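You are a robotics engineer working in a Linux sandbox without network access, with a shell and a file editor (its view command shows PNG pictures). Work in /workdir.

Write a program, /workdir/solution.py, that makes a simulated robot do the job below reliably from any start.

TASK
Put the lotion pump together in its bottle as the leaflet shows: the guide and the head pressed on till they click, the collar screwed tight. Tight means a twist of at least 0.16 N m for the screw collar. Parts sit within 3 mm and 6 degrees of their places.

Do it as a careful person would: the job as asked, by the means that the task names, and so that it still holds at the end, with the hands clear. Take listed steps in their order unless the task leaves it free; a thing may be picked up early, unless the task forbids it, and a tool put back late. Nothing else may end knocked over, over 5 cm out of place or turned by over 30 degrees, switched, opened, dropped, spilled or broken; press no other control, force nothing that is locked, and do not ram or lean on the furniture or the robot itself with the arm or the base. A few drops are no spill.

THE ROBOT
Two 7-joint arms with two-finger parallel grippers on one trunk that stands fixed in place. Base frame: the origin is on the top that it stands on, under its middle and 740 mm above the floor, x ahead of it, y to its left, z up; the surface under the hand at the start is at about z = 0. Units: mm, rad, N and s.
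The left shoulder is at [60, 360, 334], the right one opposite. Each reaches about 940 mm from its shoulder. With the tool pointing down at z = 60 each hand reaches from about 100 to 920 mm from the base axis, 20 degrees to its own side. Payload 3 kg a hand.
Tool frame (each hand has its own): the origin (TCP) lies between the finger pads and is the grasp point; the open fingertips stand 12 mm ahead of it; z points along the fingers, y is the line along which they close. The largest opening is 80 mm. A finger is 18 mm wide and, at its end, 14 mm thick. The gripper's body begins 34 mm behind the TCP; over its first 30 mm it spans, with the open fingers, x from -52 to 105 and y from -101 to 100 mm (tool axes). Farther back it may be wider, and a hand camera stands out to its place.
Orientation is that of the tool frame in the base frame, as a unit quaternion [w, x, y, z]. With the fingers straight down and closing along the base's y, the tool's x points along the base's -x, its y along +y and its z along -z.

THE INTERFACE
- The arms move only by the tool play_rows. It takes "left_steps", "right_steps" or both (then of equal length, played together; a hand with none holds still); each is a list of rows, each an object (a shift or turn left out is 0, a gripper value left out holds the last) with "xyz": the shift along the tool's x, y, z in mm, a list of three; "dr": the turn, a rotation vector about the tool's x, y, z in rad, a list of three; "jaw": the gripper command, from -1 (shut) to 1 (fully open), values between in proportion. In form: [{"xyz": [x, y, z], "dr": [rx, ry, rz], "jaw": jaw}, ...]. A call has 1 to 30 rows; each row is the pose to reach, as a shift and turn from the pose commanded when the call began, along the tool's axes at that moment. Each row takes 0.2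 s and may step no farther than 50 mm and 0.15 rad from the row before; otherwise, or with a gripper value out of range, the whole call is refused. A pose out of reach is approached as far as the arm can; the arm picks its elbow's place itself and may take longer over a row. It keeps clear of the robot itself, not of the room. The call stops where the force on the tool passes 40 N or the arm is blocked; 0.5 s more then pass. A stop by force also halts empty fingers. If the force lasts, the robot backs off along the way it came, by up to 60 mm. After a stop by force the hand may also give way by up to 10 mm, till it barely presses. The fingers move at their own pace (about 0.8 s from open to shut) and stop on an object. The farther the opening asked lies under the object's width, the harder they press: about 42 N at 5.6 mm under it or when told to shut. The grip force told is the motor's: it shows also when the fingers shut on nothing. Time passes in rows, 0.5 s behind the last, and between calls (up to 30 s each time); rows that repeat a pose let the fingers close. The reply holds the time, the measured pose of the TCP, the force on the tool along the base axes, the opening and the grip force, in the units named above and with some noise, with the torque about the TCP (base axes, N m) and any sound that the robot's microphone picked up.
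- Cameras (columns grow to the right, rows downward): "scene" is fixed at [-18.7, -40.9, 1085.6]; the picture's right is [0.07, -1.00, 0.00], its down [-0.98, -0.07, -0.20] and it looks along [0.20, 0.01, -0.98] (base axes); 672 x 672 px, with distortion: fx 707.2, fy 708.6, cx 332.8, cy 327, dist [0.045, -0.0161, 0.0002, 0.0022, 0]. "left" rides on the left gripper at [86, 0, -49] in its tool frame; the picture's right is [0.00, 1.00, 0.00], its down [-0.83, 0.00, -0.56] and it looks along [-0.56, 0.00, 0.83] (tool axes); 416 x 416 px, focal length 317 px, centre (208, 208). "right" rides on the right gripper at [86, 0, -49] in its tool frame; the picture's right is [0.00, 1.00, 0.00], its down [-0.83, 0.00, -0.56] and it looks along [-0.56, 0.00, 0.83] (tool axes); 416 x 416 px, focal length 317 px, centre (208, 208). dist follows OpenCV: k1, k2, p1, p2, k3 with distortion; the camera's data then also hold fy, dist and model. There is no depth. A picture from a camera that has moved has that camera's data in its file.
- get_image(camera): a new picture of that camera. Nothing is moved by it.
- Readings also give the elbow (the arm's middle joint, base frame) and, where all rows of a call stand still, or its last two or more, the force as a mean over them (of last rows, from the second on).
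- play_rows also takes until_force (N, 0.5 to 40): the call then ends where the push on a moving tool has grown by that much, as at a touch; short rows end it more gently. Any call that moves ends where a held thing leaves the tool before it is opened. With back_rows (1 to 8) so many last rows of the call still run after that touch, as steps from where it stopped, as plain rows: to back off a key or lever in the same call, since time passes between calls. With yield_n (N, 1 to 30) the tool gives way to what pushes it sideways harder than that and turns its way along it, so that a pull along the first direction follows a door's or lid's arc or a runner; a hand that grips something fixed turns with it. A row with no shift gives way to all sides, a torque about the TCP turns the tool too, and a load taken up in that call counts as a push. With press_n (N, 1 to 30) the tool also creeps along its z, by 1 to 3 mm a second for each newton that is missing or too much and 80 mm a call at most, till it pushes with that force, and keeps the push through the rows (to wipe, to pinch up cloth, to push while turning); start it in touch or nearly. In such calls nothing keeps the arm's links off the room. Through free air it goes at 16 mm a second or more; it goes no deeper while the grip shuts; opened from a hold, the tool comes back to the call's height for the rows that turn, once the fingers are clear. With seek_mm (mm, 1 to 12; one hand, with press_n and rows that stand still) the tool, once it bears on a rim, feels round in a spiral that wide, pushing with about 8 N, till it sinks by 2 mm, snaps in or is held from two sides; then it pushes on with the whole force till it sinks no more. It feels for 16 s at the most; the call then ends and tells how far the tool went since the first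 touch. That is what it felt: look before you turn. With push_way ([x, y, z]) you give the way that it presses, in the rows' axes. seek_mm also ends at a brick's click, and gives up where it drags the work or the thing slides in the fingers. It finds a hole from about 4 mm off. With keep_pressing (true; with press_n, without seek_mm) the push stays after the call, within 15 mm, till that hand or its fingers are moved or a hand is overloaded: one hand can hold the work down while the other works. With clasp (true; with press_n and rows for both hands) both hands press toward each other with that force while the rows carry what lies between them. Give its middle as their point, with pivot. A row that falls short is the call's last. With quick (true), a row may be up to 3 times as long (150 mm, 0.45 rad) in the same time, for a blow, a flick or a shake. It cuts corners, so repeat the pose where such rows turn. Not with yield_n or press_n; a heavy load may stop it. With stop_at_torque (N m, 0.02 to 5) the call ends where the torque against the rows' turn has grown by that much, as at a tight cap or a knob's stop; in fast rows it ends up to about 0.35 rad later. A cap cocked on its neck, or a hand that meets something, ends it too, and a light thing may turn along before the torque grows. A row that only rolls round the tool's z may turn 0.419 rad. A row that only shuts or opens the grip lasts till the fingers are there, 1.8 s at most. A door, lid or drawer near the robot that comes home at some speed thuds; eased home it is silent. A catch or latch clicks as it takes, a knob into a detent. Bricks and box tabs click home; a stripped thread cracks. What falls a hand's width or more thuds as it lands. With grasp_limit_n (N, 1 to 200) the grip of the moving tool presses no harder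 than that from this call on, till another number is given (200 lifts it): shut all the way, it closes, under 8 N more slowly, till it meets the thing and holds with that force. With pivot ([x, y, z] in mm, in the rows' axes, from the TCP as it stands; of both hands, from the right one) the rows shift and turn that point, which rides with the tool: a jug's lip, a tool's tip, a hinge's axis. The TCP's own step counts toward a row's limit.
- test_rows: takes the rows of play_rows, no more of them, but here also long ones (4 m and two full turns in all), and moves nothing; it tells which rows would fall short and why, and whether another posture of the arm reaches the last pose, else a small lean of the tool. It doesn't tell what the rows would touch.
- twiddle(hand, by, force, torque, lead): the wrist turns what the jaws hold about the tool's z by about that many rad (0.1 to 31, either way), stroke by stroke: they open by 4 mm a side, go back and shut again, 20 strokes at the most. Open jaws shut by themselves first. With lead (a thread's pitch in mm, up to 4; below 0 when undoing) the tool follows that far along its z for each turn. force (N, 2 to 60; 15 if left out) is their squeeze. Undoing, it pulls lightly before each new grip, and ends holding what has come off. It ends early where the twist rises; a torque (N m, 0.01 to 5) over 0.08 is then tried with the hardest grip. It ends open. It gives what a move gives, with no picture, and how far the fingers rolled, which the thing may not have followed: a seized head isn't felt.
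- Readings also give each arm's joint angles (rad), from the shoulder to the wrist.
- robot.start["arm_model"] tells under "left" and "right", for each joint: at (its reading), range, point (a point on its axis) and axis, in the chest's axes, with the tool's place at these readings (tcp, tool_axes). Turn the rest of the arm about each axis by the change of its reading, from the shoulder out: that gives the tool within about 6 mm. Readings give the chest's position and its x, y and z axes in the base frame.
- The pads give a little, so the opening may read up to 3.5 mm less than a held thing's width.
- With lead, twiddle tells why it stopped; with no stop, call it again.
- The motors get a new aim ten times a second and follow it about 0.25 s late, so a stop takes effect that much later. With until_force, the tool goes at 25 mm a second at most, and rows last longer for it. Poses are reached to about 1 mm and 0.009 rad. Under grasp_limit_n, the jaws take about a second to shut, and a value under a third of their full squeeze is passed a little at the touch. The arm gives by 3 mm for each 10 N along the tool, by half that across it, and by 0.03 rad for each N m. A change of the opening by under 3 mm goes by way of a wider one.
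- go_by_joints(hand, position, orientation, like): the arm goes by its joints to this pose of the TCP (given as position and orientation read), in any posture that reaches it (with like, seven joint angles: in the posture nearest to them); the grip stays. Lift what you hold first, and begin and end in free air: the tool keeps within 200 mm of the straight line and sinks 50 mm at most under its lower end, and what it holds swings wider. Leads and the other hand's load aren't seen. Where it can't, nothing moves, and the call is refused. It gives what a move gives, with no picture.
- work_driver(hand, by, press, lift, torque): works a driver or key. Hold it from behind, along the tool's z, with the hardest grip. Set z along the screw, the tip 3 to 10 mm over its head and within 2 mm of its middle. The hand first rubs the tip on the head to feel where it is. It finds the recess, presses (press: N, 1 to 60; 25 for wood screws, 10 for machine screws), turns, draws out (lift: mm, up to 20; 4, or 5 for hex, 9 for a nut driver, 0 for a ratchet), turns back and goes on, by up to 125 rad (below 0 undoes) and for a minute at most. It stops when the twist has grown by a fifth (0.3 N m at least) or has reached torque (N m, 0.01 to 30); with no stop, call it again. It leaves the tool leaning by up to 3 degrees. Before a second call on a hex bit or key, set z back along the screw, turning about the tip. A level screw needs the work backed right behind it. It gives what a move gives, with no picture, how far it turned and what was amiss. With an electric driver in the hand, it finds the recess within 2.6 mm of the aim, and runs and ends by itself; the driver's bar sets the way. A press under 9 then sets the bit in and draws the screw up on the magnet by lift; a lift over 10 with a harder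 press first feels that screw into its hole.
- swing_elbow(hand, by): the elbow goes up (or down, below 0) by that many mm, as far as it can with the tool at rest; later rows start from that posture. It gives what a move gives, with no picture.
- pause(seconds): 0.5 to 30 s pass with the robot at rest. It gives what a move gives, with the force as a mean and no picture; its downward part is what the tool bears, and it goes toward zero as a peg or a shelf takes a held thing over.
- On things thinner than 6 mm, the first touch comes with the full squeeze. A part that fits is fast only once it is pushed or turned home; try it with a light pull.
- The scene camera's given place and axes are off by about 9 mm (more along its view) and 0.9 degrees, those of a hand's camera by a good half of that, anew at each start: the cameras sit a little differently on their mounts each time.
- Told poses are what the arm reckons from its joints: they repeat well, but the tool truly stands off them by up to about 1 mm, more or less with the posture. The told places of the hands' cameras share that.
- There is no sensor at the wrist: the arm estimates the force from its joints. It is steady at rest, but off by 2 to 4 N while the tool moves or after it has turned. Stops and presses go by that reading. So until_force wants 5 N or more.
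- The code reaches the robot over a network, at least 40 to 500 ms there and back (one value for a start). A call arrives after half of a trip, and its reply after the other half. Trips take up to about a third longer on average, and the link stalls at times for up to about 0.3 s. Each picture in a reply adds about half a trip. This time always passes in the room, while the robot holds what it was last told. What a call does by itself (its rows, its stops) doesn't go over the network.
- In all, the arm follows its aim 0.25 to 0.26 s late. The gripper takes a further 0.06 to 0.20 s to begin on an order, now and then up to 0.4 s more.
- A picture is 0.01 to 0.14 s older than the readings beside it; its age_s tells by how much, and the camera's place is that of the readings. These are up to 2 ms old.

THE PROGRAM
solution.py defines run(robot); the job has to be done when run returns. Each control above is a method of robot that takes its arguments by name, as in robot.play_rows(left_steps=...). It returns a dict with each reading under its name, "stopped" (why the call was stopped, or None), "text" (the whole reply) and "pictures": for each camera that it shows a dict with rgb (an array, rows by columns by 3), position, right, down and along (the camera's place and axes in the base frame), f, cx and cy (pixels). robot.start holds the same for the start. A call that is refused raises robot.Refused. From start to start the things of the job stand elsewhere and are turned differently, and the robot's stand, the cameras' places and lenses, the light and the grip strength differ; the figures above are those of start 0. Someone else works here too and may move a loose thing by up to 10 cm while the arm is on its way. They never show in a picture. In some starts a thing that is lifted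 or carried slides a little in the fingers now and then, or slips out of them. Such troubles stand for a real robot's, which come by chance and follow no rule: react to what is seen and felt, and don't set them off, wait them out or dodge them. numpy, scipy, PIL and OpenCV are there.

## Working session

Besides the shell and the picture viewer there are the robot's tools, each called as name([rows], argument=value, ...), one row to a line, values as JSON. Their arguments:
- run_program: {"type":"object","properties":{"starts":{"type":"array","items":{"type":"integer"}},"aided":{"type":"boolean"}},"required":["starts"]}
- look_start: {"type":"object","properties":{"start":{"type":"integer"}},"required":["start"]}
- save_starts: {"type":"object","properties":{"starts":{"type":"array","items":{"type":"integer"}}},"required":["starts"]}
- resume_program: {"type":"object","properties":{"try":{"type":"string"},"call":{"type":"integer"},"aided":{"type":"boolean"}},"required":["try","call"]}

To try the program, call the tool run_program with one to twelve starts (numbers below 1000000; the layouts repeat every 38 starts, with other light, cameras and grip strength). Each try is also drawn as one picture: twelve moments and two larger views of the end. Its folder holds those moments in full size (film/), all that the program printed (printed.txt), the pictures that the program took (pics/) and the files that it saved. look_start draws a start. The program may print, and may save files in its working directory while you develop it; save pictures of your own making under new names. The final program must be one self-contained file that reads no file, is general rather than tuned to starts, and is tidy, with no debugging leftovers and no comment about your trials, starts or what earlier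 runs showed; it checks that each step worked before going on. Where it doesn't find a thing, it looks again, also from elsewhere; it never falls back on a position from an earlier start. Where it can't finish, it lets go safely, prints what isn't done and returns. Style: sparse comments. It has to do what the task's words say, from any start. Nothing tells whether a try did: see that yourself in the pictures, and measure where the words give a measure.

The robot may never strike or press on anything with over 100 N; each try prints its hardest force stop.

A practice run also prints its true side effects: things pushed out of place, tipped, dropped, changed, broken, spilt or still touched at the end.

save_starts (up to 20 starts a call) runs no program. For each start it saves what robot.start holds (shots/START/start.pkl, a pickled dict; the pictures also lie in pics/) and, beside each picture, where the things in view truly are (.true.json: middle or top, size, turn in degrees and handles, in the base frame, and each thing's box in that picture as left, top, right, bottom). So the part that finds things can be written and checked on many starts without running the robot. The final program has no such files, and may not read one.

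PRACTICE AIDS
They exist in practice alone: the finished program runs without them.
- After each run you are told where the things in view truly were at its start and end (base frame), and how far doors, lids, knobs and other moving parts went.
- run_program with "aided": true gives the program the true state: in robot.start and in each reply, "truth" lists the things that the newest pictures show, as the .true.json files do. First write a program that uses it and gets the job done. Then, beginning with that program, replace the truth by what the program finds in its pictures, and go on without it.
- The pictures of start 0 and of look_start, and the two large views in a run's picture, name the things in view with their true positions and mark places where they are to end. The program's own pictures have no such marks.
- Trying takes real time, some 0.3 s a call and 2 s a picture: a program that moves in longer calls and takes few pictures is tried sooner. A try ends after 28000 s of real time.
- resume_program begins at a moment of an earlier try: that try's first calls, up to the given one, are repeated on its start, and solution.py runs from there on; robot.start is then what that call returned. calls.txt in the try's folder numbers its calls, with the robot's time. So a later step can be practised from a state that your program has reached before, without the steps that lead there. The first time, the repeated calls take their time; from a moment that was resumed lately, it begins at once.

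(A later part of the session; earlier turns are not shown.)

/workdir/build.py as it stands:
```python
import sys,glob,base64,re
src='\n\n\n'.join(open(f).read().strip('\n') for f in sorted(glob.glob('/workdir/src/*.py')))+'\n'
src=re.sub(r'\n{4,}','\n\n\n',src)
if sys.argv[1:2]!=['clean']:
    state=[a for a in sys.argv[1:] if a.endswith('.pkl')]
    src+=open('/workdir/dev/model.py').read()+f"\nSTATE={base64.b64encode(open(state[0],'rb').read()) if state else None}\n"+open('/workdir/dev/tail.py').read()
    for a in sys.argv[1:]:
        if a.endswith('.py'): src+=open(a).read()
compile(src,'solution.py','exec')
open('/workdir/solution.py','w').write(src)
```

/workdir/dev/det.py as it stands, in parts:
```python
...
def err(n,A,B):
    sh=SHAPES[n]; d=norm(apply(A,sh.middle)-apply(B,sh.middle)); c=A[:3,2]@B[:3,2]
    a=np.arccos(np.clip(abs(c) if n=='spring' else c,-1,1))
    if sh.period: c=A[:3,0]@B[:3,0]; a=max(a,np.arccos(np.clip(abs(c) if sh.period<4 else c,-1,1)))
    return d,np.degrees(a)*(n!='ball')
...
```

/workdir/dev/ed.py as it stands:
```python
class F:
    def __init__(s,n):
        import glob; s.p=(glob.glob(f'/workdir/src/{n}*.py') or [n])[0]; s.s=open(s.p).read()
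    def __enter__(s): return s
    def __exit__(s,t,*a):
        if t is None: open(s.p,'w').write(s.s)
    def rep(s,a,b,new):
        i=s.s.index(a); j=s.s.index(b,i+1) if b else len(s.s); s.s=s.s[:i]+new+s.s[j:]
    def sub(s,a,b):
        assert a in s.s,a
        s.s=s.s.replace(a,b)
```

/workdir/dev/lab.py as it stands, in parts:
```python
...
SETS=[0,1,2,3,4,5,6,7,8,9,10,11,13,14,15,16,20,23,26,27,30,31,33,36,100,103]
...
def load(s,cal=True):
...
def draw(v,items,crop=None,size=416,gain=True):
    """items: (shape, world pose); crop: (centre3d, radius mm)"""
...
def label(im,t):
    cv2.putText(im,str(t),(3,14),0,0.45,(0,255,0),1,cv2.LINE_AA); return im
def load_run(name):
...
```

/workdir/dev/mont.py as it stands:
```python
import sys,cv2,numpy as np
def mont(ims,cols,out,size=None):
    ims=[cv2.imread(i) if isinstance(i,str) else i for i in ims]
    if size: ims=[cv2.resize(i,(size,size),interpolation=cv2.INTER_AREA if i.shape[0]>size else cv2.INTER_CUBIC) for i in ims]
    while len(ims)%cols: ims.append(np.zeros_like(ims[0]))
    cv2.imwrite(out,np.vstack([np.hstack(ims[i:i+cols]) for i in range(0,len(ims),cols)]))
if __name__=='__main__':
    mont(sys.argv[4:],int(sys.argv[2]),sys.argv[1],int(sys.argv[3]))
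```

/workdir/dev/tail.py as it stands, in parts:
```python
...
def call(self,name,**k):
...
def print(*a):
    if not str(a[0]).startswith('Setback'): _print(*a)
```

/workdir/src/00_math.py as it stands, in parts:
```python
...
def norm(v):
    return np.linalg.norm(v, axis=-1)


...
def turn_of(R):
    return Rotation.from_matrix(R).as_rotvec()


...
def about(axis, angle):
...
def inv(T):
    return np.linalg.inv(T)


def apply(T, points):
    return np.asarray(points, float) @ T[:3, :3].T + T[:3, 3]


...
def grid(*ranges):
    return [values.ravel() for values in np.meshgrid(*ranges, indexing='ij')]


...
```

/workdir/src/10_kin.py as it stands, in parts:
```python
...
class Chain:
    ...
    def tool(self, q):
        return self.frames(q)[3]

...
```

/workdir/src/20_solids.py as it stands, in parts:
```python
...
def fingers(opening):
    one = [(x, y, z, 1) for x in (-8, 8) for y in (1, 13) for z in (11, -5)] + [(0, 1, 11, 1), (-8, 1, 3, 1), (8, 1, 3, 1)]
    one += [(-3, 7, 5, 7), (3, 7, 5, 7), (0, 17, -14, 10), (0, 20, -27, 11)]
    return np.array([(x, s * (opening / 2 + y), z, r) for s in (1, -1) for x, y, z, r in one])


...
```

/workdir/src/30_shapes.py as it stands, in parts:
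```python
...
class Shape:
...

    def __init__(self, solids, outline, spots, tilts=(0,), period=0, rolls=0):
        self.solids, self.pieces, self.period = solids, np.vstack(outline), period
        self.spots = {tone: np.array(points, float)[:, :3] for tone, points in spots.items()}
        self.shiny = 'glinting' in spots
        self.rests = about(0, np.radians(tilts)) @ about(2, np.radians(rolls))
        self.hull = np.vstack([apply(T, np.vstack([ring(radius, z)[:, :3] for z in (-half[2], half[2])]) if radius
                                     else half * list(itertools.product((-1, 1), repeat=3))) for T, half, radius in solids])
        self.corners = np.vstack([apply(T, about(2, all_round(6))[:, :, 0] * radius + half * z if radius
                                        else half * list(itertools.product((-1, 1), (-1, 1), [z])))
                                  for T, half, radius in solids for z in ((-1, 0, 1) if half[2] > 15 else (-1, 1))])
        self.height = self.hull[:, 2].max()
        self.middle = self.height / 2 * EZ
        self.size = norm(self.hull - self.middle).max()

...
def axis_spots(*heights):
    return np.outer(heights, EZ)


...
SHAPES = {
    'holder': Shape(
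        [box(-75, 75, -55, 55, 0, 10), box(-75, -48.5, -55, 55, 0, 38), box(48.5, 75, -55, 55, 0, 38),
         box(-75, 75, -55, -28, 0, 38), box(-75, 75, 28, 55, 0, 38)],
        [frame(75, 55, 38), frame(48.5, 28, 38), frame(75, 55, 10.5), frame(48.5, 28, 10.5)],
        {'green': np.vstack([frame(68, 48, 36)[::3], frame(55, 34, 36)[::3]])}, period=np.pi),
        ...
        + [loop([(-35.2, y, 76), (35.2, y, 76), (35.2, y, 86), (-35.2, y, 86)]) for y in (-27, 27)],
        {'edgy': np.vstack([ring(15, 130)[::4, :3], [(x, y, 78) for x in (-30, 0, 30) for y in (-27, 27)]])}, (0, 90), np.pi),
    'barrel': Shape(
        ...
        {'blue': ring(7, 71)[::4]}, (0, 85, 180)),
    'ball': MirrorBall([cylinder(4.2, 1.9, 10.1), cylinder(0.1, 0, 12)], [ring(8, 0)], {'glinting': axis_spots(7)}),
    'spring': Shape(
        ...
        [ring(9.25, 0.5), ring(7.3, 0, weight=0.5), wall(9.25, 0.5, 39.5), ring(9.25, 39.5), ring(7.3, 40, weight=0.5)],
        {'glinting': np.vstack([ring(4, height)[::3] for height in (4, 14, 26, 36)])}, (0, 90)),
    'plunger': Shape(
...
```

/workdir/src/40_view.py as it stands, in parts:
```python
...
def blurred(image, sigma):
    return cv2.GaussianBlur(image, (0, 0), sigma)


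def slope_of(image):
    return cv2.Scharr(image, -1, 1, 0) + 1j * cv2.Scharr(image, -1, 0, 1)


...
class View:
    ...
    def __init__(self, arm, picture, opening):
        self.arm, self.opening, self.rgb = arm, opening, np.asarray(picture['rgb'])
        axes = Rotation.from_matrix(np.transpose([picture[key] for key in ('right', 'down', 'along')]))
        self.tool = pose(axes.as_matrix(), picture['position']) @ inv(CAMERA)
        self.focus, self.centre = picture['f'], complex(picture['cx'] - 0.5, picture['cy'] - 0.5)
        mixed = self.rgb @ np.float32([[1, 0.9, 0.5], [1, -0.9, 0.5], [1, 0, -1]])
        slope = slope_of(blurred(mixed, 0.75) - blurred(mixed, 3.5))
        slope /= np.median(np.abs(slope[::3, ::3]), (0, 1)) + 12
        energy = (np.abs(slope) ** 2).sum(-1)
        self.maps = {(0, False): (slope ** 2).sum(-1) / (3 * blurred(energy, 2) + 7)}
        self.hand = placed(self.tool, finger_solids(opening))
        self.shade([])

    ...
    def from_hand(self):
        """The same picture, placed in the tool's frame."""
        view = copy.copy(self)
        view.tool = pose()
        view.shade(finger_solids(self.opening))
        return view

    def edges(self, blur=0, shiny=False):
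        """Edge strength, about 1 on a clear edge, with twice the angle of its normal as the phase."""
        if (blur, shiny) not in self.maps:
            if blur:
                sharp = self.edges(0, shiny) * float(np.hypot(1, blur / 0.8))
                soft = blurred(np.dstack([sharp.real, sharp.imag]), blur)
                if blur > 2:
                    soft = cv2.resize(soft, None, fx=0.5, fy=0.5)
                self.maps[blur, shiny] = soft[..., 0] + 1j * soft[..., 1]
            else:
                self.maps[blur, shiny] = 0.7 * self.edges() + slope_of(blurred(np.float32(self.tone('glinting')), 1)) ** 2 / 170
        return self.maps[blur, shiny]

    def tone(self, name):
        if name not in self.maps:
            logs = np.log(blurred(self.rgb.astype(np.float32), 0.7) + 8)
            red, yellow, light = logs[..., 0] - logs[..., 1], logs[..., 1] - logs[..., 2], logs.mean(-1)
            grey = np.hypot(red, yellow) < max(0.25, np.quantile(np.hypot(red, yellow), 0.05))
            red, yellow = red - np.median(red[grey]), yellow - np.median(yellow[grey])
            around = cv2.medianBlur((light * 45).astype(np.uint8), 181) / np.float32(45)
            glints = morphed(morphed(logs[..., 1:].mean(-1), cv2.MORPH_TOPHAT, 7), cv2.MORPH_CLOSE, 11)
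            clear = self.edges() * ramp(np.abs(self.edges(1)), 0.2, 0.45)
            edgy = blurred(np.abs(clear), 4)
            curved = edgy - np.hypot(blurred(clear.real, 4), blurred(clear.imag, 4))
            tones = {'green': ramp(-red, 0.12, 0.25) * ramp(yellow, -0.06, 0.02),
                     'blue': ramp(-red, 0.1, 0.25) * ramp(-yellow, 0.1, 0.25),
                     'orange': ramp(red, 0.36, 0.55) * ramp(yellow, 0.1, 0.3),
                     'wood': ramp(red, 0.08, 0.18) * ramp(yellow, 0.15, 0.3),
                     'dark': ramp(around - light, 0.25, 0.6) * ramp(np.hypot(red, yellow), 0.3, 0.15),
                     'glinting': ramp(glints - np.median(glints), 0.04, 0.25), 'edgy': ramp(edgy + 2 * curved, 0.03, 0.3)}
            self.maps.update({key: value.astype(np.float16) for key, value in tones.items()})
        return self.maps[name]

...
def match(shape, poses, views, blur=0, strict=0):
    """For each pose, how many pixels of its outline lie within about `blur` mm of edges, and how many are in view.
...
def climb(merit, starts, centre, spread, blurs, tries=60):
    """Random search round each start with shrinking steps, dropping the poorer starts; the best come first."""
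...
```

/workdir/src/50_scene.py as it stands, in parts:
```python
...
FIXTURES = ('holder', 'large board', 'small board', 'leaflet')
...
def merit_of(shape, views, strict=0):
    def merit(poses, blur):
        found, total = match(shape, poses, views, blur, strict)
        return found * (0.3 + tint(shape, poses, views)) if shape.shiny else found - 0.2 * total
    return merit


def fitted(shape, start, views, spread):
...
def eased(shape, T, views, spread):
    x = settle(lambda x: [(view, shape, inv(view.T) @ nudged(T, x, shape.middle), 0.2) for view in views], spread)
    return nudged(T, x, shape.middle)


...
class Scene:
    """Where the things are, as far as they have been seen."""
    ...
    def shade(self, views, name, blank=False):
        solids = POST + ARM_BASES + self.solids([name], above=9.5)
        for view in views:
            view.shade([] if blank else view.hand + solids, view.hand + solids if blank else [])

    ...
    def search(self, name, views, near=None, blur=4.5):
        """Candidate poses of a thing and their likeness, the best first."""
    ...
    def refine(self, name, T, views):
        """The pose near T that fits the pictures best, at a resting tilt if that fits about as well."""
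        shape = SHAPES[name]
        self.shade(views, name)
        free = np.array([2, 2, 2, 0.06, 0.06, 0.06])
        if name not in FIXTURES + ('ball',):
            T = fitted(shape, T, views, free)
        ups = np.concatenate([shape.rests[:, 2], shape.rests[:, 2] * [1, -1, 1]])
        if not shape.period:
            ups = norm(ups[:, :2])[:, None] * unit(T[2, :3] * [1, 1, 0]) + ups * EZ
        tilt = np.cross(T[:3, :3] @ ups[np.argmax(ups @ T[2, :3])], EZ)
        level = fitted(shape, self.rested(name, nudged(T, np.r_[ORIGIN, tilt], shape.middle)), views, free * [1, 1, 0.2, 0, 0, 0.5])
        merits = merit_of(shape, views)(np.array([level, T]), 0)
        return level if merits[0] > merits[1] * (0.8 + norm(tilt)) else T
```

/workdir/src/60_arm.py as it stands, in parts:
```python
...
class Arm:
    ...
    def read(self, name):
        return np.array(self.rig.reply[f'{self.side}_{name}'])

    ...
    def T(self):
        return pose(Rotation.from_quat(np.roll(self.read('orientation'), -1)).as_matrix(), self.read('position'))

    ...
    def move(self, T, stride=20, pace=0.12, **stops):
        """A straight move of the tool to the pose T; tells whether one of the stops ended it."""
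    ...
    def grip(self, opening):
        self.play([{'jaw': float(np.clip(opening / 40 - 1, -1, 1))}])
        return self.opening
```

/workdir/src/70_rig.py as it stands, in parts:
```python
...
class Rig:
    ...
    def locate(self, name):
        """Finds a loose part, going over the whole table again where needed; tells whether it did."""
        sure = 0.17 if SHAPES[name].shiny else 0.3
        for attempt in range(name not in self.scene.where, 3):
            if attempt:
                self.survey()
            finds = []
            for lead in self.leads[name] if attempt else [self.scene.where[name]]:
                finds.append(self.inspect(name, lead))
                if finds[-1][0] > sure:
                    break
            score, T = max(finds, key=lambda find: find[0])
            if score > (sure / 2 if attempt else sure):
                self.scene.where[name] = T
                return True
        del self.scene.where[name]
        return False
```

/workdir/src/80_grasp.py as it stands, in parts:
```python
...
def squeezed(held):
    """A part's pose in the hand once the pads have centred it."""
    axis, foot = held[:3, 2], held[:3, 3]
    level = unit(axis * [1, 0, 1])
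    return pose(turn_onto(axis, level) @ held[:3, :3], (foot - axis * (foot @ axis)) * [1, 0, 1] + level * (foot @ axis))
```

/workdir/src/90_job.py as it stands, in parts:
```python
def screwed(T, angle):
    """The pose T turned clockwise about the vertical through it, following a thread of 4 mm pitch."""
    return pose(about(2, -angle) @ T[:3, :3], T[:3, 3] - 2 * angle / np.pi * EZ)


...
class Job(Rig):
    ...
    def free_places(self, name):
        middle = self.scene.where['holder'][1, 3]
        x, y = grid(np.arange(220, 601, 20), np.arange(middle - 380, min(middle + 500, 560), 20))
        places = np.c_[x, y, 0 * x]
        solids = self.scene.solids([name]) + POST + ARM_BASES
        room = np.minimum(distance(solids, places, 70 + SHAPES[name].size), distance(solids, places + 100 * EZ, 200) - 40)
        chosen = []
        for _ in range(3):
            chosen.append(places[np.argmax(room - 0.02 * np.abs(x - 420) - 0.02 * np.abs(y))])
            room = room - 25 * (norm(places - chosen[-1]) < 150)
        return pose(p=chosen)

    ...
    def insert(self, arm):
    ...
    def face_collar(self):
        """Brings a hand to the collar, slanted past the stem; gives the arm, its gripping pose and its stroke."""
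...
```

```bash
cd /workdir; for s in 16 25 27 30 31; do grep TWIST runs/038_start$s/log.txt | tail -3; echo; done; sed -n '/pick head/,$p' runs/038_start27/log.txt | grep -v "look v\|\. l 1  \|\. r 1  " | cut -c1-170 | head -60; ls runs/038_start10/state*head*
```

```text
 457  811.3   TWIST [-0.01, 0.06, 0.14, 0.16, 0.09, 0.26, 0.3] turned 12.0
 465  823.1   TWIST [-0.22, 0.1, 0.09, 0.32] turned 12.1
 473  833.9   TWIST [-0.14, -0.08, -0.01, 0.45] turned 12.1

 356  626.7   TWIST [-0.14, -0.04, 0.01, 0.38] turned 13.3

 395  646.3   TWIST [0.11, 0.02, -0.09, -0.07, 0.09, 0.05, 0.07] turned 8.9
 406  663.0   TWIST [-0.21, -0.09, -0.12, -0.09, -0.19, -0.15, 0.01] turned 10.4
 419  689.6   TWIST [-0.15, -0.09, 0.26, 0.18, 0.37] turned 12.8

 414  610.3   TWIST [-0.1, 0.13, 0.11, 0.04, -0.02, 0.16, 0.04] turned 12.2
 422  621.1   TWIST [-0.24, -0.17, -0.03, 0.21] turned 12.7
 429  628.8   TWIST [-0.27, 0.06, 0.45] turned 12.8

 383  601.9   TWIST [-0.14, 0.05, 0.42] turned 13.2

 429  714.4   pick head Hold(2.3,right,w32,at[-2.   3.5 25.7],z[0.35, -0.61, -0.71])
 430  718.8     . r 1 jaw  [ -33.5 -170.2  160. ] F [-0.3 -0.3  2.2] M [0.2, 0.02, 0.08] o 42.8   
 431  725.5     . go_by_joints r [  56.6 -160.   313.4] dq 0.007 o 42.8  
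 432  727.1     . go_by_joints r [  71.4 -111.1  426.5] dq 0.017 o 42.8  
 433  728.1     . go_by_joints r [ 63.7 -96.4 477.6] dq 0.009 o 42.8  
 434  729.9     . go_by_joints r [ 122.8 -222.8  447.6] dq 0.026 o 42.8  
 435  732.5     . go_by_joints r [  93.8 -179.4  100.1] dq 0.028 o 42.8  
 436  733.6     . go_by_joints r [  64.8 -179.7   71.5] dq 0.029 o 42.8  
 438  733.6     test every row is in reach
 439  736.6     . r 3  {'until_force': 10} [  56.1 -193.5   31. ] F [ 0.  -1.2 -0.1] M [0.22, -0.05, -0.1] o 42.8   
 441  738.0     . r 2   [  55.7 -195.    26.1] F [-1.3 -0.5 -0.3] M [0.13, -0.22, -0.03] o 42.8   
 442  739.1     . r 1 jaw  [  55.8 -194.9   26.2] F [-0.5 -0.9  0.1] M [0.11, -0.17, -0.1] o 30.3   
 443  740.2     . r 2   [  55.5 -194.7   34.3] F [ 1.  -1.5  0.2] M [0.23, -0.04, -0.19] o 30.3   
 444  741.5     . r 3   [  63.6 -181.7   71.8] F [ 0.2 -1.8 -1.1] M [0.02, -0.03, -0.21] o 30.3   
 444  741.5 = fetch -> right
 444  741.5 insert right
 444  741.5   hover right arr(24, 4, 4) 30.00 arr(24,)
 445  743.0     . go_by_joints r [ 126.9 -182.3  135.1] dq 0.02 o 30.3  
 446  745.3     . go_by_joints r [243.   36.4 303.8] dq 0.003 o 30.3  
 447  746.4     . go_by_joints r [179.9  36.8 240.5] dq 0.013 o 30.3  
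 447  746.4   = hover -> 0
 447  746.4   take_aim right
 449  748.2     . r 3   [223.6  62.1 240.2] F [-0.7 -2.4  1.6] M [0.22, -0.02, 0.02] o 30.3   
 451  750.0     . r 4   [204.9  -7.2 241.1] F [ 0.  -1.   0.9] M [0.16, 0.0, 0.07] o 30.3   
 452  750.0     = find_stack [v95,v96,v97] -> True
 452  750.0   = take_aim -> True
 452  750.0       head err[ 0.1 -2.2  6.5] z[208.0, 237.0] age0 | plunger err[-0.6  1.3  0.6] z[134.0, 196.0] age0 held T[-12.5  -0.1  24.7]tilt144.3
 453  752.0   . r 3   [178.   36.3 241.9] F [-1.3 -2.2  0.6] M [0.32, -0.26, -0.03] o 30.3   
 454  753.9   . r 6  {'until_force': 6} [178.2  36.5 229.1] F [-0.5 -0.3  0.1] M [-0.08, -0.05, 0.08] o 30.3   
 454  753.9   feed right T[178.4  36.5 212. ]tilt144.3 5
 455  755.2     . r 11  {'until_force': 6} [178.6  37.  228.3] F [1.6 1.2 3.3] M [-0.06, 0.3, -0.15] o 30.3 STOP row 3 (right hand) F as was asked; the c  
 458  758.7     . r 13  {'until_force': 6} [177.5  37.  228.1] F [0.3 0.2 2.8] M [0.07, 0.01, 0.04] o 30.3 STOP row 5 (right hand) F as was asked; the c  
 461  762.3     . r 13  {'until_force': 6} [178.6  35.7 227.9] F [ 0.2 -0.4  1.2] M [0.1, -0.01, -0.08] o 30.3 STOP row 6 (right hand) F as was asked; the c  
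 464  765.9     . r 13  {'until_force': 6} [179.1  37.7 228.2] F [-0.9 -1.1  1.5] M [0.05, -0.1, 0.09] o 30.3 STOP row 6 (right hand) F as was asked; the c  
 467  769.5     . r 13  {'until_force': 6} [177.2  36.  228. ] F [-0.8 -0.7  3.4] M [0.07, -0.04, 0.02] o 30.3 STOP row 6 (right hand) F as was asked; the c  
 467  769.5   = feed -> False
 468  770.6   . r 2   [178.1  36.1 241.7] F [-0.6  0.3  0.6] M [-0.01, 0.03, 0.03] o 30.3   
 468  770.6   hover right arr(24, 4, 4) 30.00 arr(24,)
 469  771.8     . go_by_joints r [206.8  36.1 270. ] dq 0.005 o 30.3  
 470  774.0     . go_by_joints r [218.6  36.  242.2] dq 0.007 o 30.3  
 471  775.0     . go_by_joints r [178.3  36.6 241.7] dq 0.013 o 30.3  
 471  775.0   = hover -> 0
 471  775.0   take_aim right
 473  776.8     . r 3   [203.2  -6.8 241.9] F [-0.5  0.6 -0.2] M [-0.01, -0.07, 0.04] o 30.3   
 475  778.7     . r 4   [222.1  61.5 241.7] F [-1.4  0.5  0.2] M [0.06, -0.26, 0.02] o 30.3   
 476  778.7     = find_stack [v98,v99,v100] -> True
 476  778.7   = take_aim -> True
 476  778.7       head err[ 0.  -2.2  4.7] z[202.0, 240.0] age0 | plunger err[-0.4  1.3  1.5] z[134.0, 196.0] age0 held T[-13.   -0.   24.8]tilt143.4
 477  780.7   . r 3   [178.9  36.4 243.2] F [ 0.   0.6 -0.2] M [0.01, -0.04, -0.02] o 30.3   
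 478  782.8   . r 6  {'until_force': 6} [178.4  36.5 230. ] F [-0.7  0.7  0.1] M [-0.02, 0.03, 0.13] o 30.3   
 478  782.8   feed right T[178.6  36.6 213.1]tilt143.4 9
 479  784.4     . r 11  {'until_force': 6} [178.1  36.9 227.8] F [ 0.4 -0.5  1.2] M [-0.17, -0.11, -0.11] o 30.3 STOP row 4 (right hand) F as was asked; the c  
 482  787.9     . r 12  {'until_force': 6} [178.2  37.5 227.9] F [-1.5 -0.2  1.2] M [-0.14, -0.18, 0.17] o 30.3 STOP row 5 (right hand) F as was asked; the c  
 485  791.5     . r 12  {'until_force': 6} [178.3  35.4 227.7] F [ 0.2 -0.2  0.7] M [-0.1, 0.02, -0.04] o 30.3 STOP row 6 (right hand) F as was asked; the c  
 488  794.5     . r 12  {'until_force': 6} [180.   37.  230.7] F [ 0.  -1.5  1.2] M [0.03, -0.03, 0.08] o 30.3 STOP row 3 (right hand) F as was asked; the c  
 491  798.1     . r 14  {'until_force': 6} [176.9  36.9 230.7] F [-0.5 -0.7  2.6] M [0.09, -0.1, 0.16] o 30.3 STOP row 5 (right hand) F as was asked; the c  
 494  801.7     . r 14  {'until_force': 6} [179.8  35.8 230. ] F [-0.3  0.7  2.4] M [-0.03, 0.06, 0.01] o 30.3 STOP row 6 (right hand) F as was asked; the c  
 497  805.1     . r 14  {'until_force': 6} [178.2  37.9 230.8] F [ 0.1 -0.7  3.5] M [0.11, 0.12, 0.09] o 30.3 STOP row 5 (right hand) F as was asked; the c  
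 500  808.6     . r 14  {'until_force': 6} [177.5  35.4 230.1] F [ 1.2 -0.3  1.2] M [-0.05, -0.06, -0.04] o 30.3 STOP row 5 (right hand) F as was asked; the c  
 503  812.2     . r 14  {'until_force': 6} [181.1  36.6 230. ] F [ 0.2 -0.8  2.4] M [-0.08, 0.02, 0.05] o 30.3 STOP row 5 (right hand) F as was asked; the c  
runs/038_start10/state_347_head.pkl
```

```bash
cd /workdir; sed -n '/fetch head/,/= fetch/p' runs/038_start25/log.txt | grep -v go_by | cut -c1-130 | head -18; grep -n "look v" runs/038_start6/log.txt | sed -n '21,25p' | tr '\n' ' '; cat > /tmp/v.py <<'E'
exec(open('/workdir/dev/lab.py').read())
ims=[]
V=load_run('038_27')
for k in (94,95,98,101):
    v=V[k]; T=v.tool@v.held if v.part else v.where['head']; ims.append(label(draw(v,[(SHAPES['head'],T)],(T[:3,3],60),size=330),k)); print(k,v.truth['pump head']['foot_top_z'])
V=load_run('038_25')
k=[k for k,x in enumerate(V.raw) if x['n']<375][-1]; v=V[k]; T=v.where['head']; ims.append(label(draw(v,[(SHAPES['head'],T)],(T[:3,3],60),size=330),k))
V=load_run('038_6')
for k in (21,22,24,25,26):
    v=V[k]; ims.append(label(draw(v,[(SHAPES['bottle'],V[21].where['bottle'])] if k<23 else [],size=330),k))
mont(ims[:10],5,'/tmp/a.png')
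E
python3 /tmp/v.py
```

```text
 357  628.5 fetch head
 357  628.5   locate head
 357  628.5     inspect head T[365.   76.7   6.6]tilt13.9
 359  630.8       look v86
 361  633.1       look v87
 361  633.1     = inspect -> [0.45,T[363.1  75.    6. ]tilt16.9]
 361  633.1   = locate -> True
 361  633.1       head err[ 0.1  0.  -0.4] z[-11.0, 34.0] age0
 361  633.1   pick head Hold(1.2,right,w26,at[ 0.  0. 18.],z[0.0, 0.0, -1.0])
 365  648.0     . r 1 jaw  [ 407.6 -589.6  486.9] F [-5.9  0.6  0.5] M [0.07, -0.29, -0.58] o 36.7   
 369  653.5     look v88
 370  653.5     test every row is in reach
 371  656.9     . r 3  {'until_force': 10} [363.   81.8  29.4] F [-0.5  1.2  0. ] M [-0.03, -0.03, -0.09] o 36.7   
 372  656.9     look v89
 373  658.6     . r 2   [362.7  79.3  24.4] F [-2.   0.2 -0.3] M [-0.1, -0.18, 0.07] o 36.7   
 374  659.9     . r 1 jaw  [362.7  79.2  24.3] F [-2.2  0.8 -0.1] M [-0.19, -0.18, 0.04] o 30.6   
 375  661.7     . r 1 jaw  [362.7  79.2  24.2] F [-2.2  0.9 -0.1] M [-0.19, -0.19, -0.01] o 41.6   
 375  661.7     TROUBLE pick the fingers did not close on the head
86:  62  115.3     look v20 95:  68  123.4       look v21 98:  71  128.6       look v22 104:  75  136.1       look v23 106:  77  139.6       look v24 94 [0.0, 24.0]
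95 [210.0, 237.0]
98 [202.0, 240.0]
101 [202.0, 238.0]
```

View /tmp/a.png

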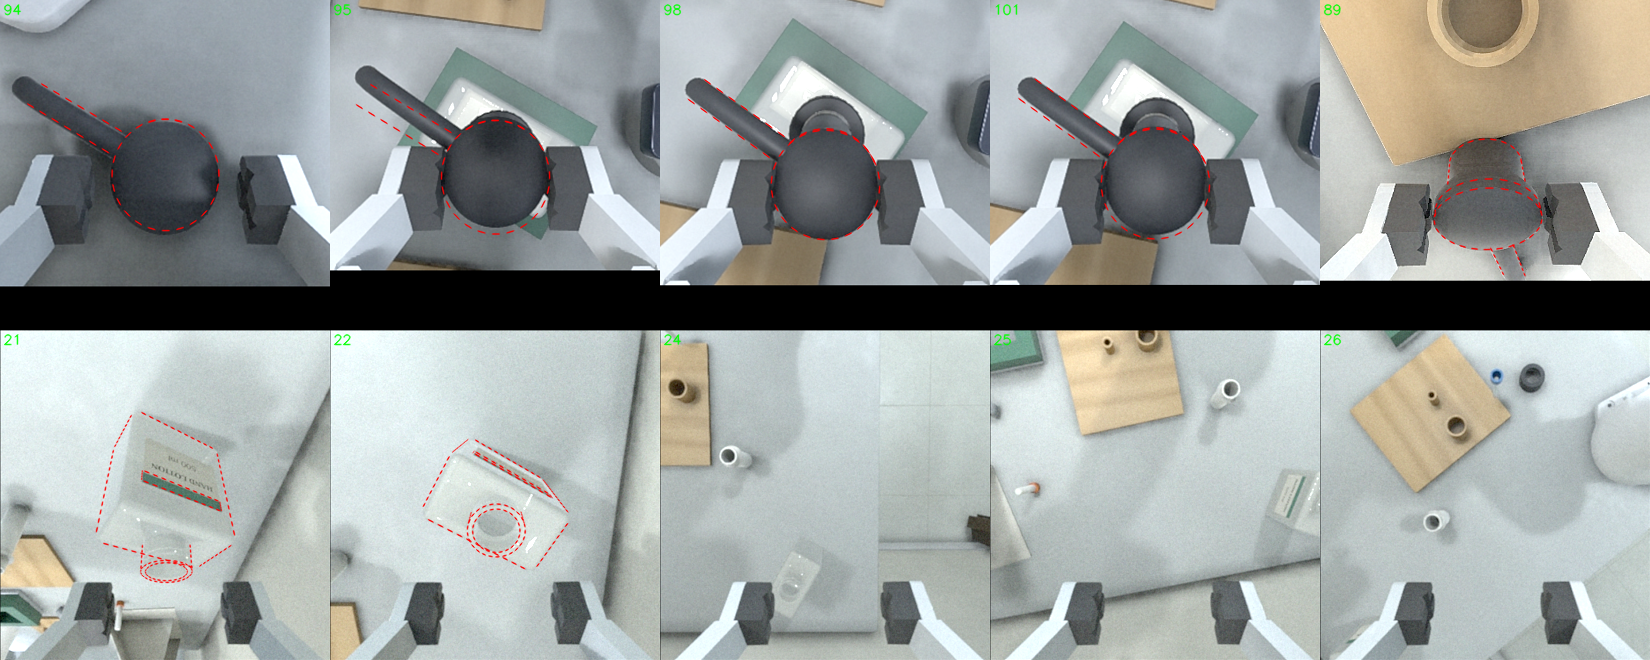

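```bash
cd /workdir; cat dev/det.py; cat > /tmp/v.py <<'E'
exec(open('/workdir/dev/lab.py').read())
V=load_run('038_27'); shape=SHAPES['head']
for k in (95,98,101):
    views=[V[k+i].from_hand() for i in range(3)]; v=V[k+2]; merit=merit_of(shape,views)
    for n in range(1):
        H=climb(merit,np.array([v.held]*20),inv(v.held)[:3,3],[2.5,.2,2.5,.06,.1,.08],3*.7**np.arange(7),200)[0]
        for T in (v.held,H,squeezed(H)):
            T=eased(shape,T,views,[0.4, 0.15, 0.4, 0.004, 0.008, 0.004]); W=v.tool@T; c=apply(W,[[-16,-16,0],[57,16,24],[-16,16,0],[57,-16,24],[57,-16,0],[57,16,0],[-16,16,24],[-16,-16,24]])
            print(k,merit(T[None],0),np.degrees(W[:2,2]),c[:,2].min().round(),c[:,2].max().round(),v.truth['pump head']['foot_top_z'],apply(W,[20.5,0,12])-v.truth['pump head']['centre'])
V=load_run('038_6'); shape=SHAPES['bottle']; ims=[]
T=V[21].where['bottle']
for s1,s2,fl in ((.75,3.5,12),(1.5,6,5),(1.5,6,2),(2.2,8,2)):
  for k in (21,22,24,25):
    v=V[k]; mixed = v.rgb @ np.float32([[1, 0.9, 0.5], [1, -0.9, 0.5], [1, 0, -1]])
    slope = slope_of(blurred(mixed, s1) - blurred(mixed, s2)); med=np.median(np.abs(slope[::3, ::3]), (0, 1))
    slope /= med + fl
    energy = (np.abs(slope) ** 2).sum(-1)
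    v.maps = {(0, False): (slope ** 2).sum(-1) / (3 * blurred(energy, 2*s1/.75) + 7)}
    v.shade(v.hand); T2=fitted(shape,T,[v],[1,1,1,0,0,.01]); f,t=match(shape,T2[None],[v],0,1.3); print(s1,fl,k,med,f,t,f/t)
    if fl!=5: ims.append(cv2.resize(np.dstack([(np.abs(v.edges(1))*255).clip(0,255).astype(np.uint8)]*3),(280,280)))
mont(ims,6,'/tmp/a.png')
E
python3 /tmp/v.py
```

```text
exec(open('/workdir/dev/lab.py').read())
ORDER=FIXTURES+('bottle','collar','head','tube','plunger','barrel','guide','spring','ball')
def err(n,A,B):
    sh=SHAPES[n]; d=norm(apply(A,sh.middle)-apply(B,sh.middle)); c=A[:3,2]@B[:3,2]
    a=np.arccos(np.clip(abs(c) if n=='spring' else c,-1,1))
    if sh.period: c=A[:3,0]@B[:3,0]; a=max(a,np.arccos(np.clip(abs(c) if sh.period<4 else c,-1,1)))
    return d,np.degrees(a)*(n!='ball')
if __name__=='__main__':
  for s in [int(a) for a in sys.argv[1:]]:
    arms,views,truth=load(s); ref=pickle.load(open(f'/workdir/data/ref{s}.pkl','rb'))
    V=[v for v in views if v.tag=='survey']; sc=Scene(); out=[]; t=time.time()
    for n in ORDER:
        P,S=sc.search(n,V)
        if n not in ref: out.append(f'{n}?'); continue
        E=[err(n,T,ref[n]) for T in P]; ok=[d<8 and a<20 for d,a in E]
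        other=max([x for x,e in zip(S,E) if e[0]>20],default=0)
        out.append(f"{n[:3]} {S[0]*100:.0f}/{other*100:.0f}"+('' if ok[0] else f" **BAD {E[0][0]:.0f},{E[0][1]:.0f} rank {ok.index(True) if any(ok) else None}**"))
        sc.where[n]=P[0] if ok[0] else ref[n]
    print(s,' '.join(out),f'{time.time()-t:.0f}s',flush=True)
95 [278.35] [0.16 0.12] 214.0 238.0 [208.0, 237.0] [0.73 1.66 4.23]
95 [818.76] [-2.82 10.82] 210.0 248.0 [208.0, 237.0] [ 0.05 -1.46  7.32]
95 [769.37] [-1.28 11.  ] 211.0 247.0 [208.0, 237.0] [ 0.06 -1.55  7.07]
98 [788.03] [ 0.46 -0.67] 213.0 238.0 [202.0, 240.0] [-0.08 -1.63  4.91]
98 [776.78] [-0.38  1.08] 214.0 240.0 [202.0, 240.0] [-0.02 -2.07  5.89]
98 [812.42] [0.03 1.17] 214.0 239.0 [202.0, 240.0] [-0.03 -2.08  5.81]
101 [828.28] [ 0.1  -0.16] 213.0 238.0 [202.0, 238.0] [ 0.35 -1.91  5.55]
101 [807.04] [1.07 4.21] 213.0 240.0 [202.0, 238.0] [ 0.29 -2.72  6.77]
101 [828.04] [-0.82  3.75] 213.0 241.0 [202.0, 238.0] [ 0.42 -2.73  7.24]
0.75 12 21 [79.66 14.02 13.81] [128.63] [1106.3] [0.12]
0.75 12 22 [75.47 13.89 13.47] [296.5] [1111.1] [0.27]
0.75 12 24 [77.81 13.86 13.85] [100.96] [486.73] [0.21]
0.75 12 25 [78.54 14.05 13.96] [83.94] [285.91] [0.29]
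1.5 5 21 [42.4   6.46  6.4 ] [226.08] [1107.87] [0.2]
1.5 5 22 [37.72  6.26  6.2 ] [502.63] [1111.14] [0.45]
1.5 5 24 [39.54  6.3   6.47] [172.] [489.09] [0.35]
1.5 5 25 [41.28  6.55  6.62] [161.56] [284.63] [0.57]
1.5 2 21 [42.4   6.46  6.4 ] [232.69] [1107.76] [0.21]
1.5 2 22 [37.72  6.26  6.2 ] [494.41] [1113.08] [0.44]
1.5 2 24 [39.54  6.3   6.47] [164.88] [493.73] [0.33]
1.5 2 25 [41.28  6.55  6.62] [163.82] [284.62] [0.58]
2.2 2 21 [28.87  3.74  3.75] [341.22] [1103.05] [0.31]
2.2 2 22 [23.79  3.54  3.52] [538.54] [1113.21] [0.48]
2.2 2 24 [25.76  3.64  3.8 ] [204.38] [482.52] [0.42]
2.2 2 25 [28.11  3.82  3.93] [154.52] [286.01] [0.54]
```

View /tmp/a.png

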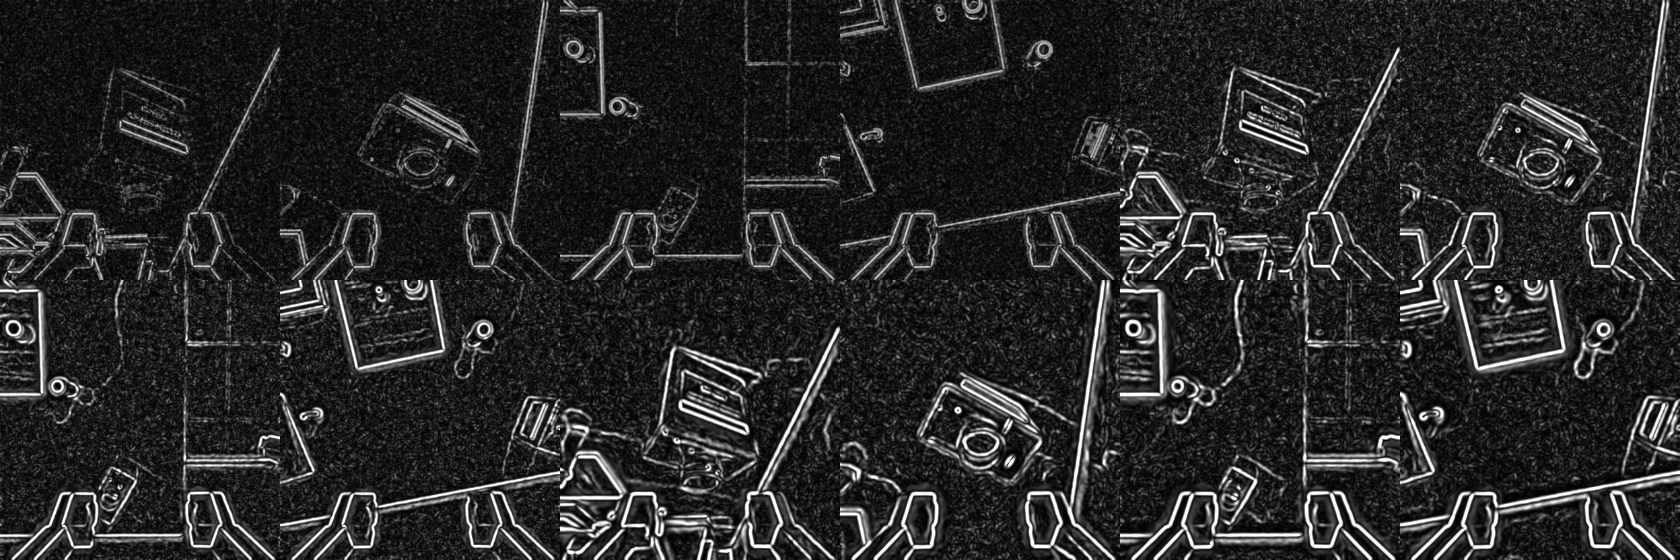

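```bash
cd /workdir; cat > /tmp/e.py <<'E'
import sys; sys.path.insert(0,'dev')
from ed import F
with F('20') as f:
    f.sub("one = [(x, y, z, 1) for x in (-8, 8) for y in (1, 13) for z in (11, -5)] + [(0, 1, 11, 1), (-8, 1, 3, 1), (8, 1, 3, 1)]",
          "one = [(x, 1, z, 1) for x in (-8, 0, 8) for z in (11, 3, -5)] + [(x, 13, z, 1) for x in (-8, 8) for z in (11, -5)]")
with F('30') as f:
    f.sub("def __init__(self, solids, outline, spots, tilts=(0,), period=0, rolls=0):","def __init__(self, solids, outline, spots, tilts=(0,), period=0, rolls=0, finish='plain'):")
    f.sub("self.solids, self.pieces, self.period = solids, np.vstack(outline), period","self.solids, self.pieces, self.period, self.finish = solids, np.vstack(outline), period, finish")
    f.sub("        self.shiny = 'glinting' in spots\n","")
    f.sub("for y in (-27, 27)]])}, (0, 90), np.pi),","for y in (-27, 27)]]),\n         'green': [(x, y, 81) for x in (-25, 0, 25) for y in (-27, 27)]}, (0, 90, 90), np.pi, (0, 0, 90), 'faint'),")
    f.sub("{'glinting': axis_spots(7)})","{'glinting': axis_spots(7)}, finish='shiny')")
    f.sub("for height in (4, 14, 26, 36)])}, (0, 90)),","for height in (4, 14, 26, 36)])}, (0, 90), finish='shiny'),")
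with F('40') as f:
    f.rep("        mixed = self.rgb @","        self.hand = ","        self.maps = {}\n")
    f.rep("    def edges(self","    def tone(",'''    def edges(self, blur=0, finish='plain'):
        """Edge strength, about 1 on a clear edge, with twice the angle of its normal as the phase."""
        if (blur, finish) in self.maps:
            return self.maps[blur, finish]
        if blur:
            sharp = self.edges(0, finish) * float(np.hypot(1, blur / (1.7 if finish == 'faint' else 0.8)))
            soft = blurred(np.dstack([sharp.real, sharp.imag]), blur)
            if blur > 2:
                soft = cv2.resize(soft, None, fx=0.5, fy=0.5)
            edges = soft[..., 0] + 1j * soft[..., 1]
        elif finish == 'shiny':
            edges = 0.7 * self.edges() + slope_of(blurred(np.float32(self.tone('glinting')), 1)) ** 2 / 170
        else:
            scale = 2 if finish == 'faint' else 1
            mixed = self.rgb @ np.float32([[1, 0.9, 0.5], [1, -0.9, 0.5], [1, 0, -1]])
            slope = slope_of(blurred(mixed, 0.75 * scale) - blurred(mixed, 3.5 * scale))
            slope /= np.median(np.abs(slope[::3, ::3]), (0, 1)) + 12 / scale
            edges = (slope ** 2).sum(-1) / (3 * blurred((np.abs(slope) ** 2).sum(-1), 2 * scale) + 7)
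        return self.maps.setdefault((blur, finish), edges)

''')
    f.sub("shape.shiny","shape.finish")
with F('50') as f:
    f.sub("if shape.shiny else","if shape.finish == 'shiny' else")
    f.sub("ups = np.concatenate([shape.rests[:, 2], shape.rests[:, 2] * [1, -1, 1]])","ups = np.concatenate([shape.rests[:, 2], shape.rests[:, 2] @ about(2, shape.period)])")
with F('70') as f:
    f.sub("        sure = 0.17 if SHAPES[name].shiny else 0.3\n","        sure, finds = 0.17 if SHAPES[name].finish == 'shiny' else 0.3, []\n")
    f.sub("            finds = []\n","")
with F('90') as f:
    f.sub("x, y = grid(np.arange(220, 601, 20), np.arange(middle - 380, min(middle + 500, 560), 20))","x, y = grid(np.arange(220, 561, 20), np.arange(middle - 380, min(middle + 420, 520), 20))")
    f.sub("room - 0.02 * np.abs(x - 420) - 0.02 * np.abs(y))","room - 0.03 * np.abs(x - 420) - 0.02 * np.abs(y) - 2e-4 * (y - middle) ** 2)")
E
python3 /tmp/e.py; cat > dev/detb.py <<'E'
exec(open('/workdir/dev/det.py').read().split("if __name__")[0])
n=sys.argv[1]
for s in SETS:
    arms,views,truth=load(s); ref=pickle.load(open(f'/workdir/data/ref{s}.pkl','rb'))
    V=[v for v in views if v.tag=='survey']; sc=Scene(); sc.where={k:ref[k] for k in FIXTURES}; out=[]
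    for fin in ('plain','faint'):
        SHAPES[n].finish=fin
        P,S=sc.search(n,V); E=[err(n,T,ref[n]) for T in P]; other=max([x for x,e in zip(S,E) if e[0]>20],default=0)
        out.append(f'{S[0]*100:.0f}/{other*100:.0f} ({E[0][0]:.0f},{E[0][1]:.0f})')
    print(s,*out,end=' | ',flush=True)
E
python3 dev/detb.py bottle
cat > dev/strip.py <<'E'

def _run(robot):
    job=Job(robot); job.turned=13
    arm,start,sweep=job.face_collar()
    arm.move(start); arm.grip(0)
    out=[]
    for k in range(26):
        tw=[]
        for i in range(3):
            job.call('pause',seconds=0.5); tw.append(arm.twist)
        out.append(f"{-turn_of(arm.T[:3,:3]@start[:3,:3].T)[2]:.2f}:{np.mean(tw):.2f}~{np.ptp(tw):.2f}/{norm(arm.read('ft_force')):.0f}")
        arm.move(screwed(arm.aim,0.012))
    arm.grip(60); print(*out,arm.twist)
E
python3 build.py runs/038_start10/state_347_head.pkl dev/strip.py
```

```text
0 57/21 (1,1) 52/25 (1,1) | 1 54/16 (1,2) 43/15 (2,2) | 2 48/14 (1,1) 38/18 (2,1) | 3 50/26 (1,1) 46/28 (1,1) | 4 47/22 (1,1) 42/21 (1,1) | 5 49/26 (2,1) 41/26 (2,1) | 6 42/11 (0,1) 38/13 (1,1) | 7 56/20 (1,1) 53/26 (1,1) | 8 40/16 (1,0) 40/18 (1,1) | 9 48/14 (1,3) 36/16 (2,2) | 10 56/19 (0,1) 45/17 (1,1) | 11 52/15 (1,0) 44/13 (1,1) | 13 51/19 (1,2) 45/17 (0,2) | 14 52/15 (1,1) 38/14 (1,2) | 15 52/15 (1,2) 42/12 (1,1) | 16 45/13 (1,1) 41/16 (1,1) | 20 52/23 (1,0) 45/22 (1,1) | 23 48/24 (1,2) 40/21 (3,3) | 26 57/27 (1,1) 52/25 (1,1) | 27 51/19 (1,1) 44/18 (3,1) | 30 51/19 (1,2) 47/17 (1,2) | 31 41/18 (1,2) 33/19 (2,2) | 33 47/8 (1,1) 41/8 (0,1) | 36 44/13 (1,2) 40/16 (1,1) | Traceback (most recent call last):
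  File "/workdir/dev/detb.py", line 4, in <module>
    arms,views,truth=load(s); ref=pickle.load(open(f'/workdir/data/ref{s}.pkl','rb'))
                                              ~~~~^^^^^^^^^^^^^^^^^^^^^^^^^^^^^^^^^^
FileNotFoundError: [Errno 2] No such file or directory: '/workdir/data/ref100.pkl'
```

resume_program(try="038_start10", call=347, aided=true)

```text
start 10: the program ran to its end; ended at 729 s after 113 calls; force stops 0; side effects: none; picture: runs/039_start10/film.png
truly, at the start (base frame, mm): bottle holder middle [158.0, 29.0, 19.0], turned 178.0 degrees; oblong lotion bottle middle [386.0, 101.0, 67.0], turned -9.0 degrees; pump barrel middle [491.0, 264.0, 43.0], turned -44.0 degrees; dip tube middle [431.0, 206.0, 38.0], turned -54.0 degrees; steel valve ball middle [315.0, -213.0, 15.0], turned 160.0 degrees; pump spring middle [292.0, -278.0, 20.0], turned -68.0 degrees; pump plunger middle [245.0, -171.0, 40.0], turned 170.0 degrees; stem guide middle [360.0, -162.0, 13.0], turned 88.0 degrees; screw collar middle [304.0, 333.0, 20.0], turned 56.0 degrees; pump head middle [341.0, -49.0, 12.0], turned -62.0 degrees; lotion pump leaflet middle [500.0, -219.0, 133.0], turned -87.0 degrees; large pump parts board middle [238.0, 261.0, 20.0], turned -88.0 degrees
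truly, at the end (base frame, mm): bottle holder middle [159.0, 29.0, 19.0], turned 172.0 degrees; oblong lotion bottle middle [159.0, 29.0, 77.0], turned -8.0 degrees; pump barrel middle [160.0, 29.0, 117.0], turned 45.0 degrees; pump plunger middle [159.0, 29.0, 165.0], turned 101.0 degrees; stem guide middle [160.0, 29.0, 161.0], turned -82.0 degrees; screw collar middle [159.0, 29.0, 139.0], turned 26.0 degrees; pump head middle [341.0, -49.0, 12.0], turned -62.0 degrees; small pump parts board middle [238.0, -153.0, 11.0], turned -91.0 degrees; large pump parts board middle [238.0, 261.0, 20.0], turned -88.0 degrees; lotion pump leaflet middle [500.0, -219.0, 133.0], turned -87.0 degrees
0.00:0.10~0.04/2 0.01:0.12~0.04/2 0.01:0.34~0.04/3 0.02:0.65~0.05/4 0.03:0.67~0.13/4 0.04:0.62~0.07/4 0.06:0.57~0.03/4 0.07:0.30~0.02/3 0.09:0.28~0.06/2 0.09:0.42~0.02/3 0.10:0.55~0.02/3 0.11:0.46~0.08/3 0.13:0.58~0.04/3 0.14:0.24~0.08/2 0.16:0.14~0.01/2 0.17:0.20~0.10/2 0.18:0.23~0.05/1 0.19:0.17~0.05/1 0.20:0.47~0.03/4 0.21:0.49~0.07/4 0.22:0.64~0.03/4 0.23:0.78~0.09/5 0.24:0.70~0.03/5 0.25:0.77~0.02/6 0.26:0.83~0.01/6 0.28:0.65~0.05/2 -0.12
 113  728.7 END collar 433s real 1 pics
```

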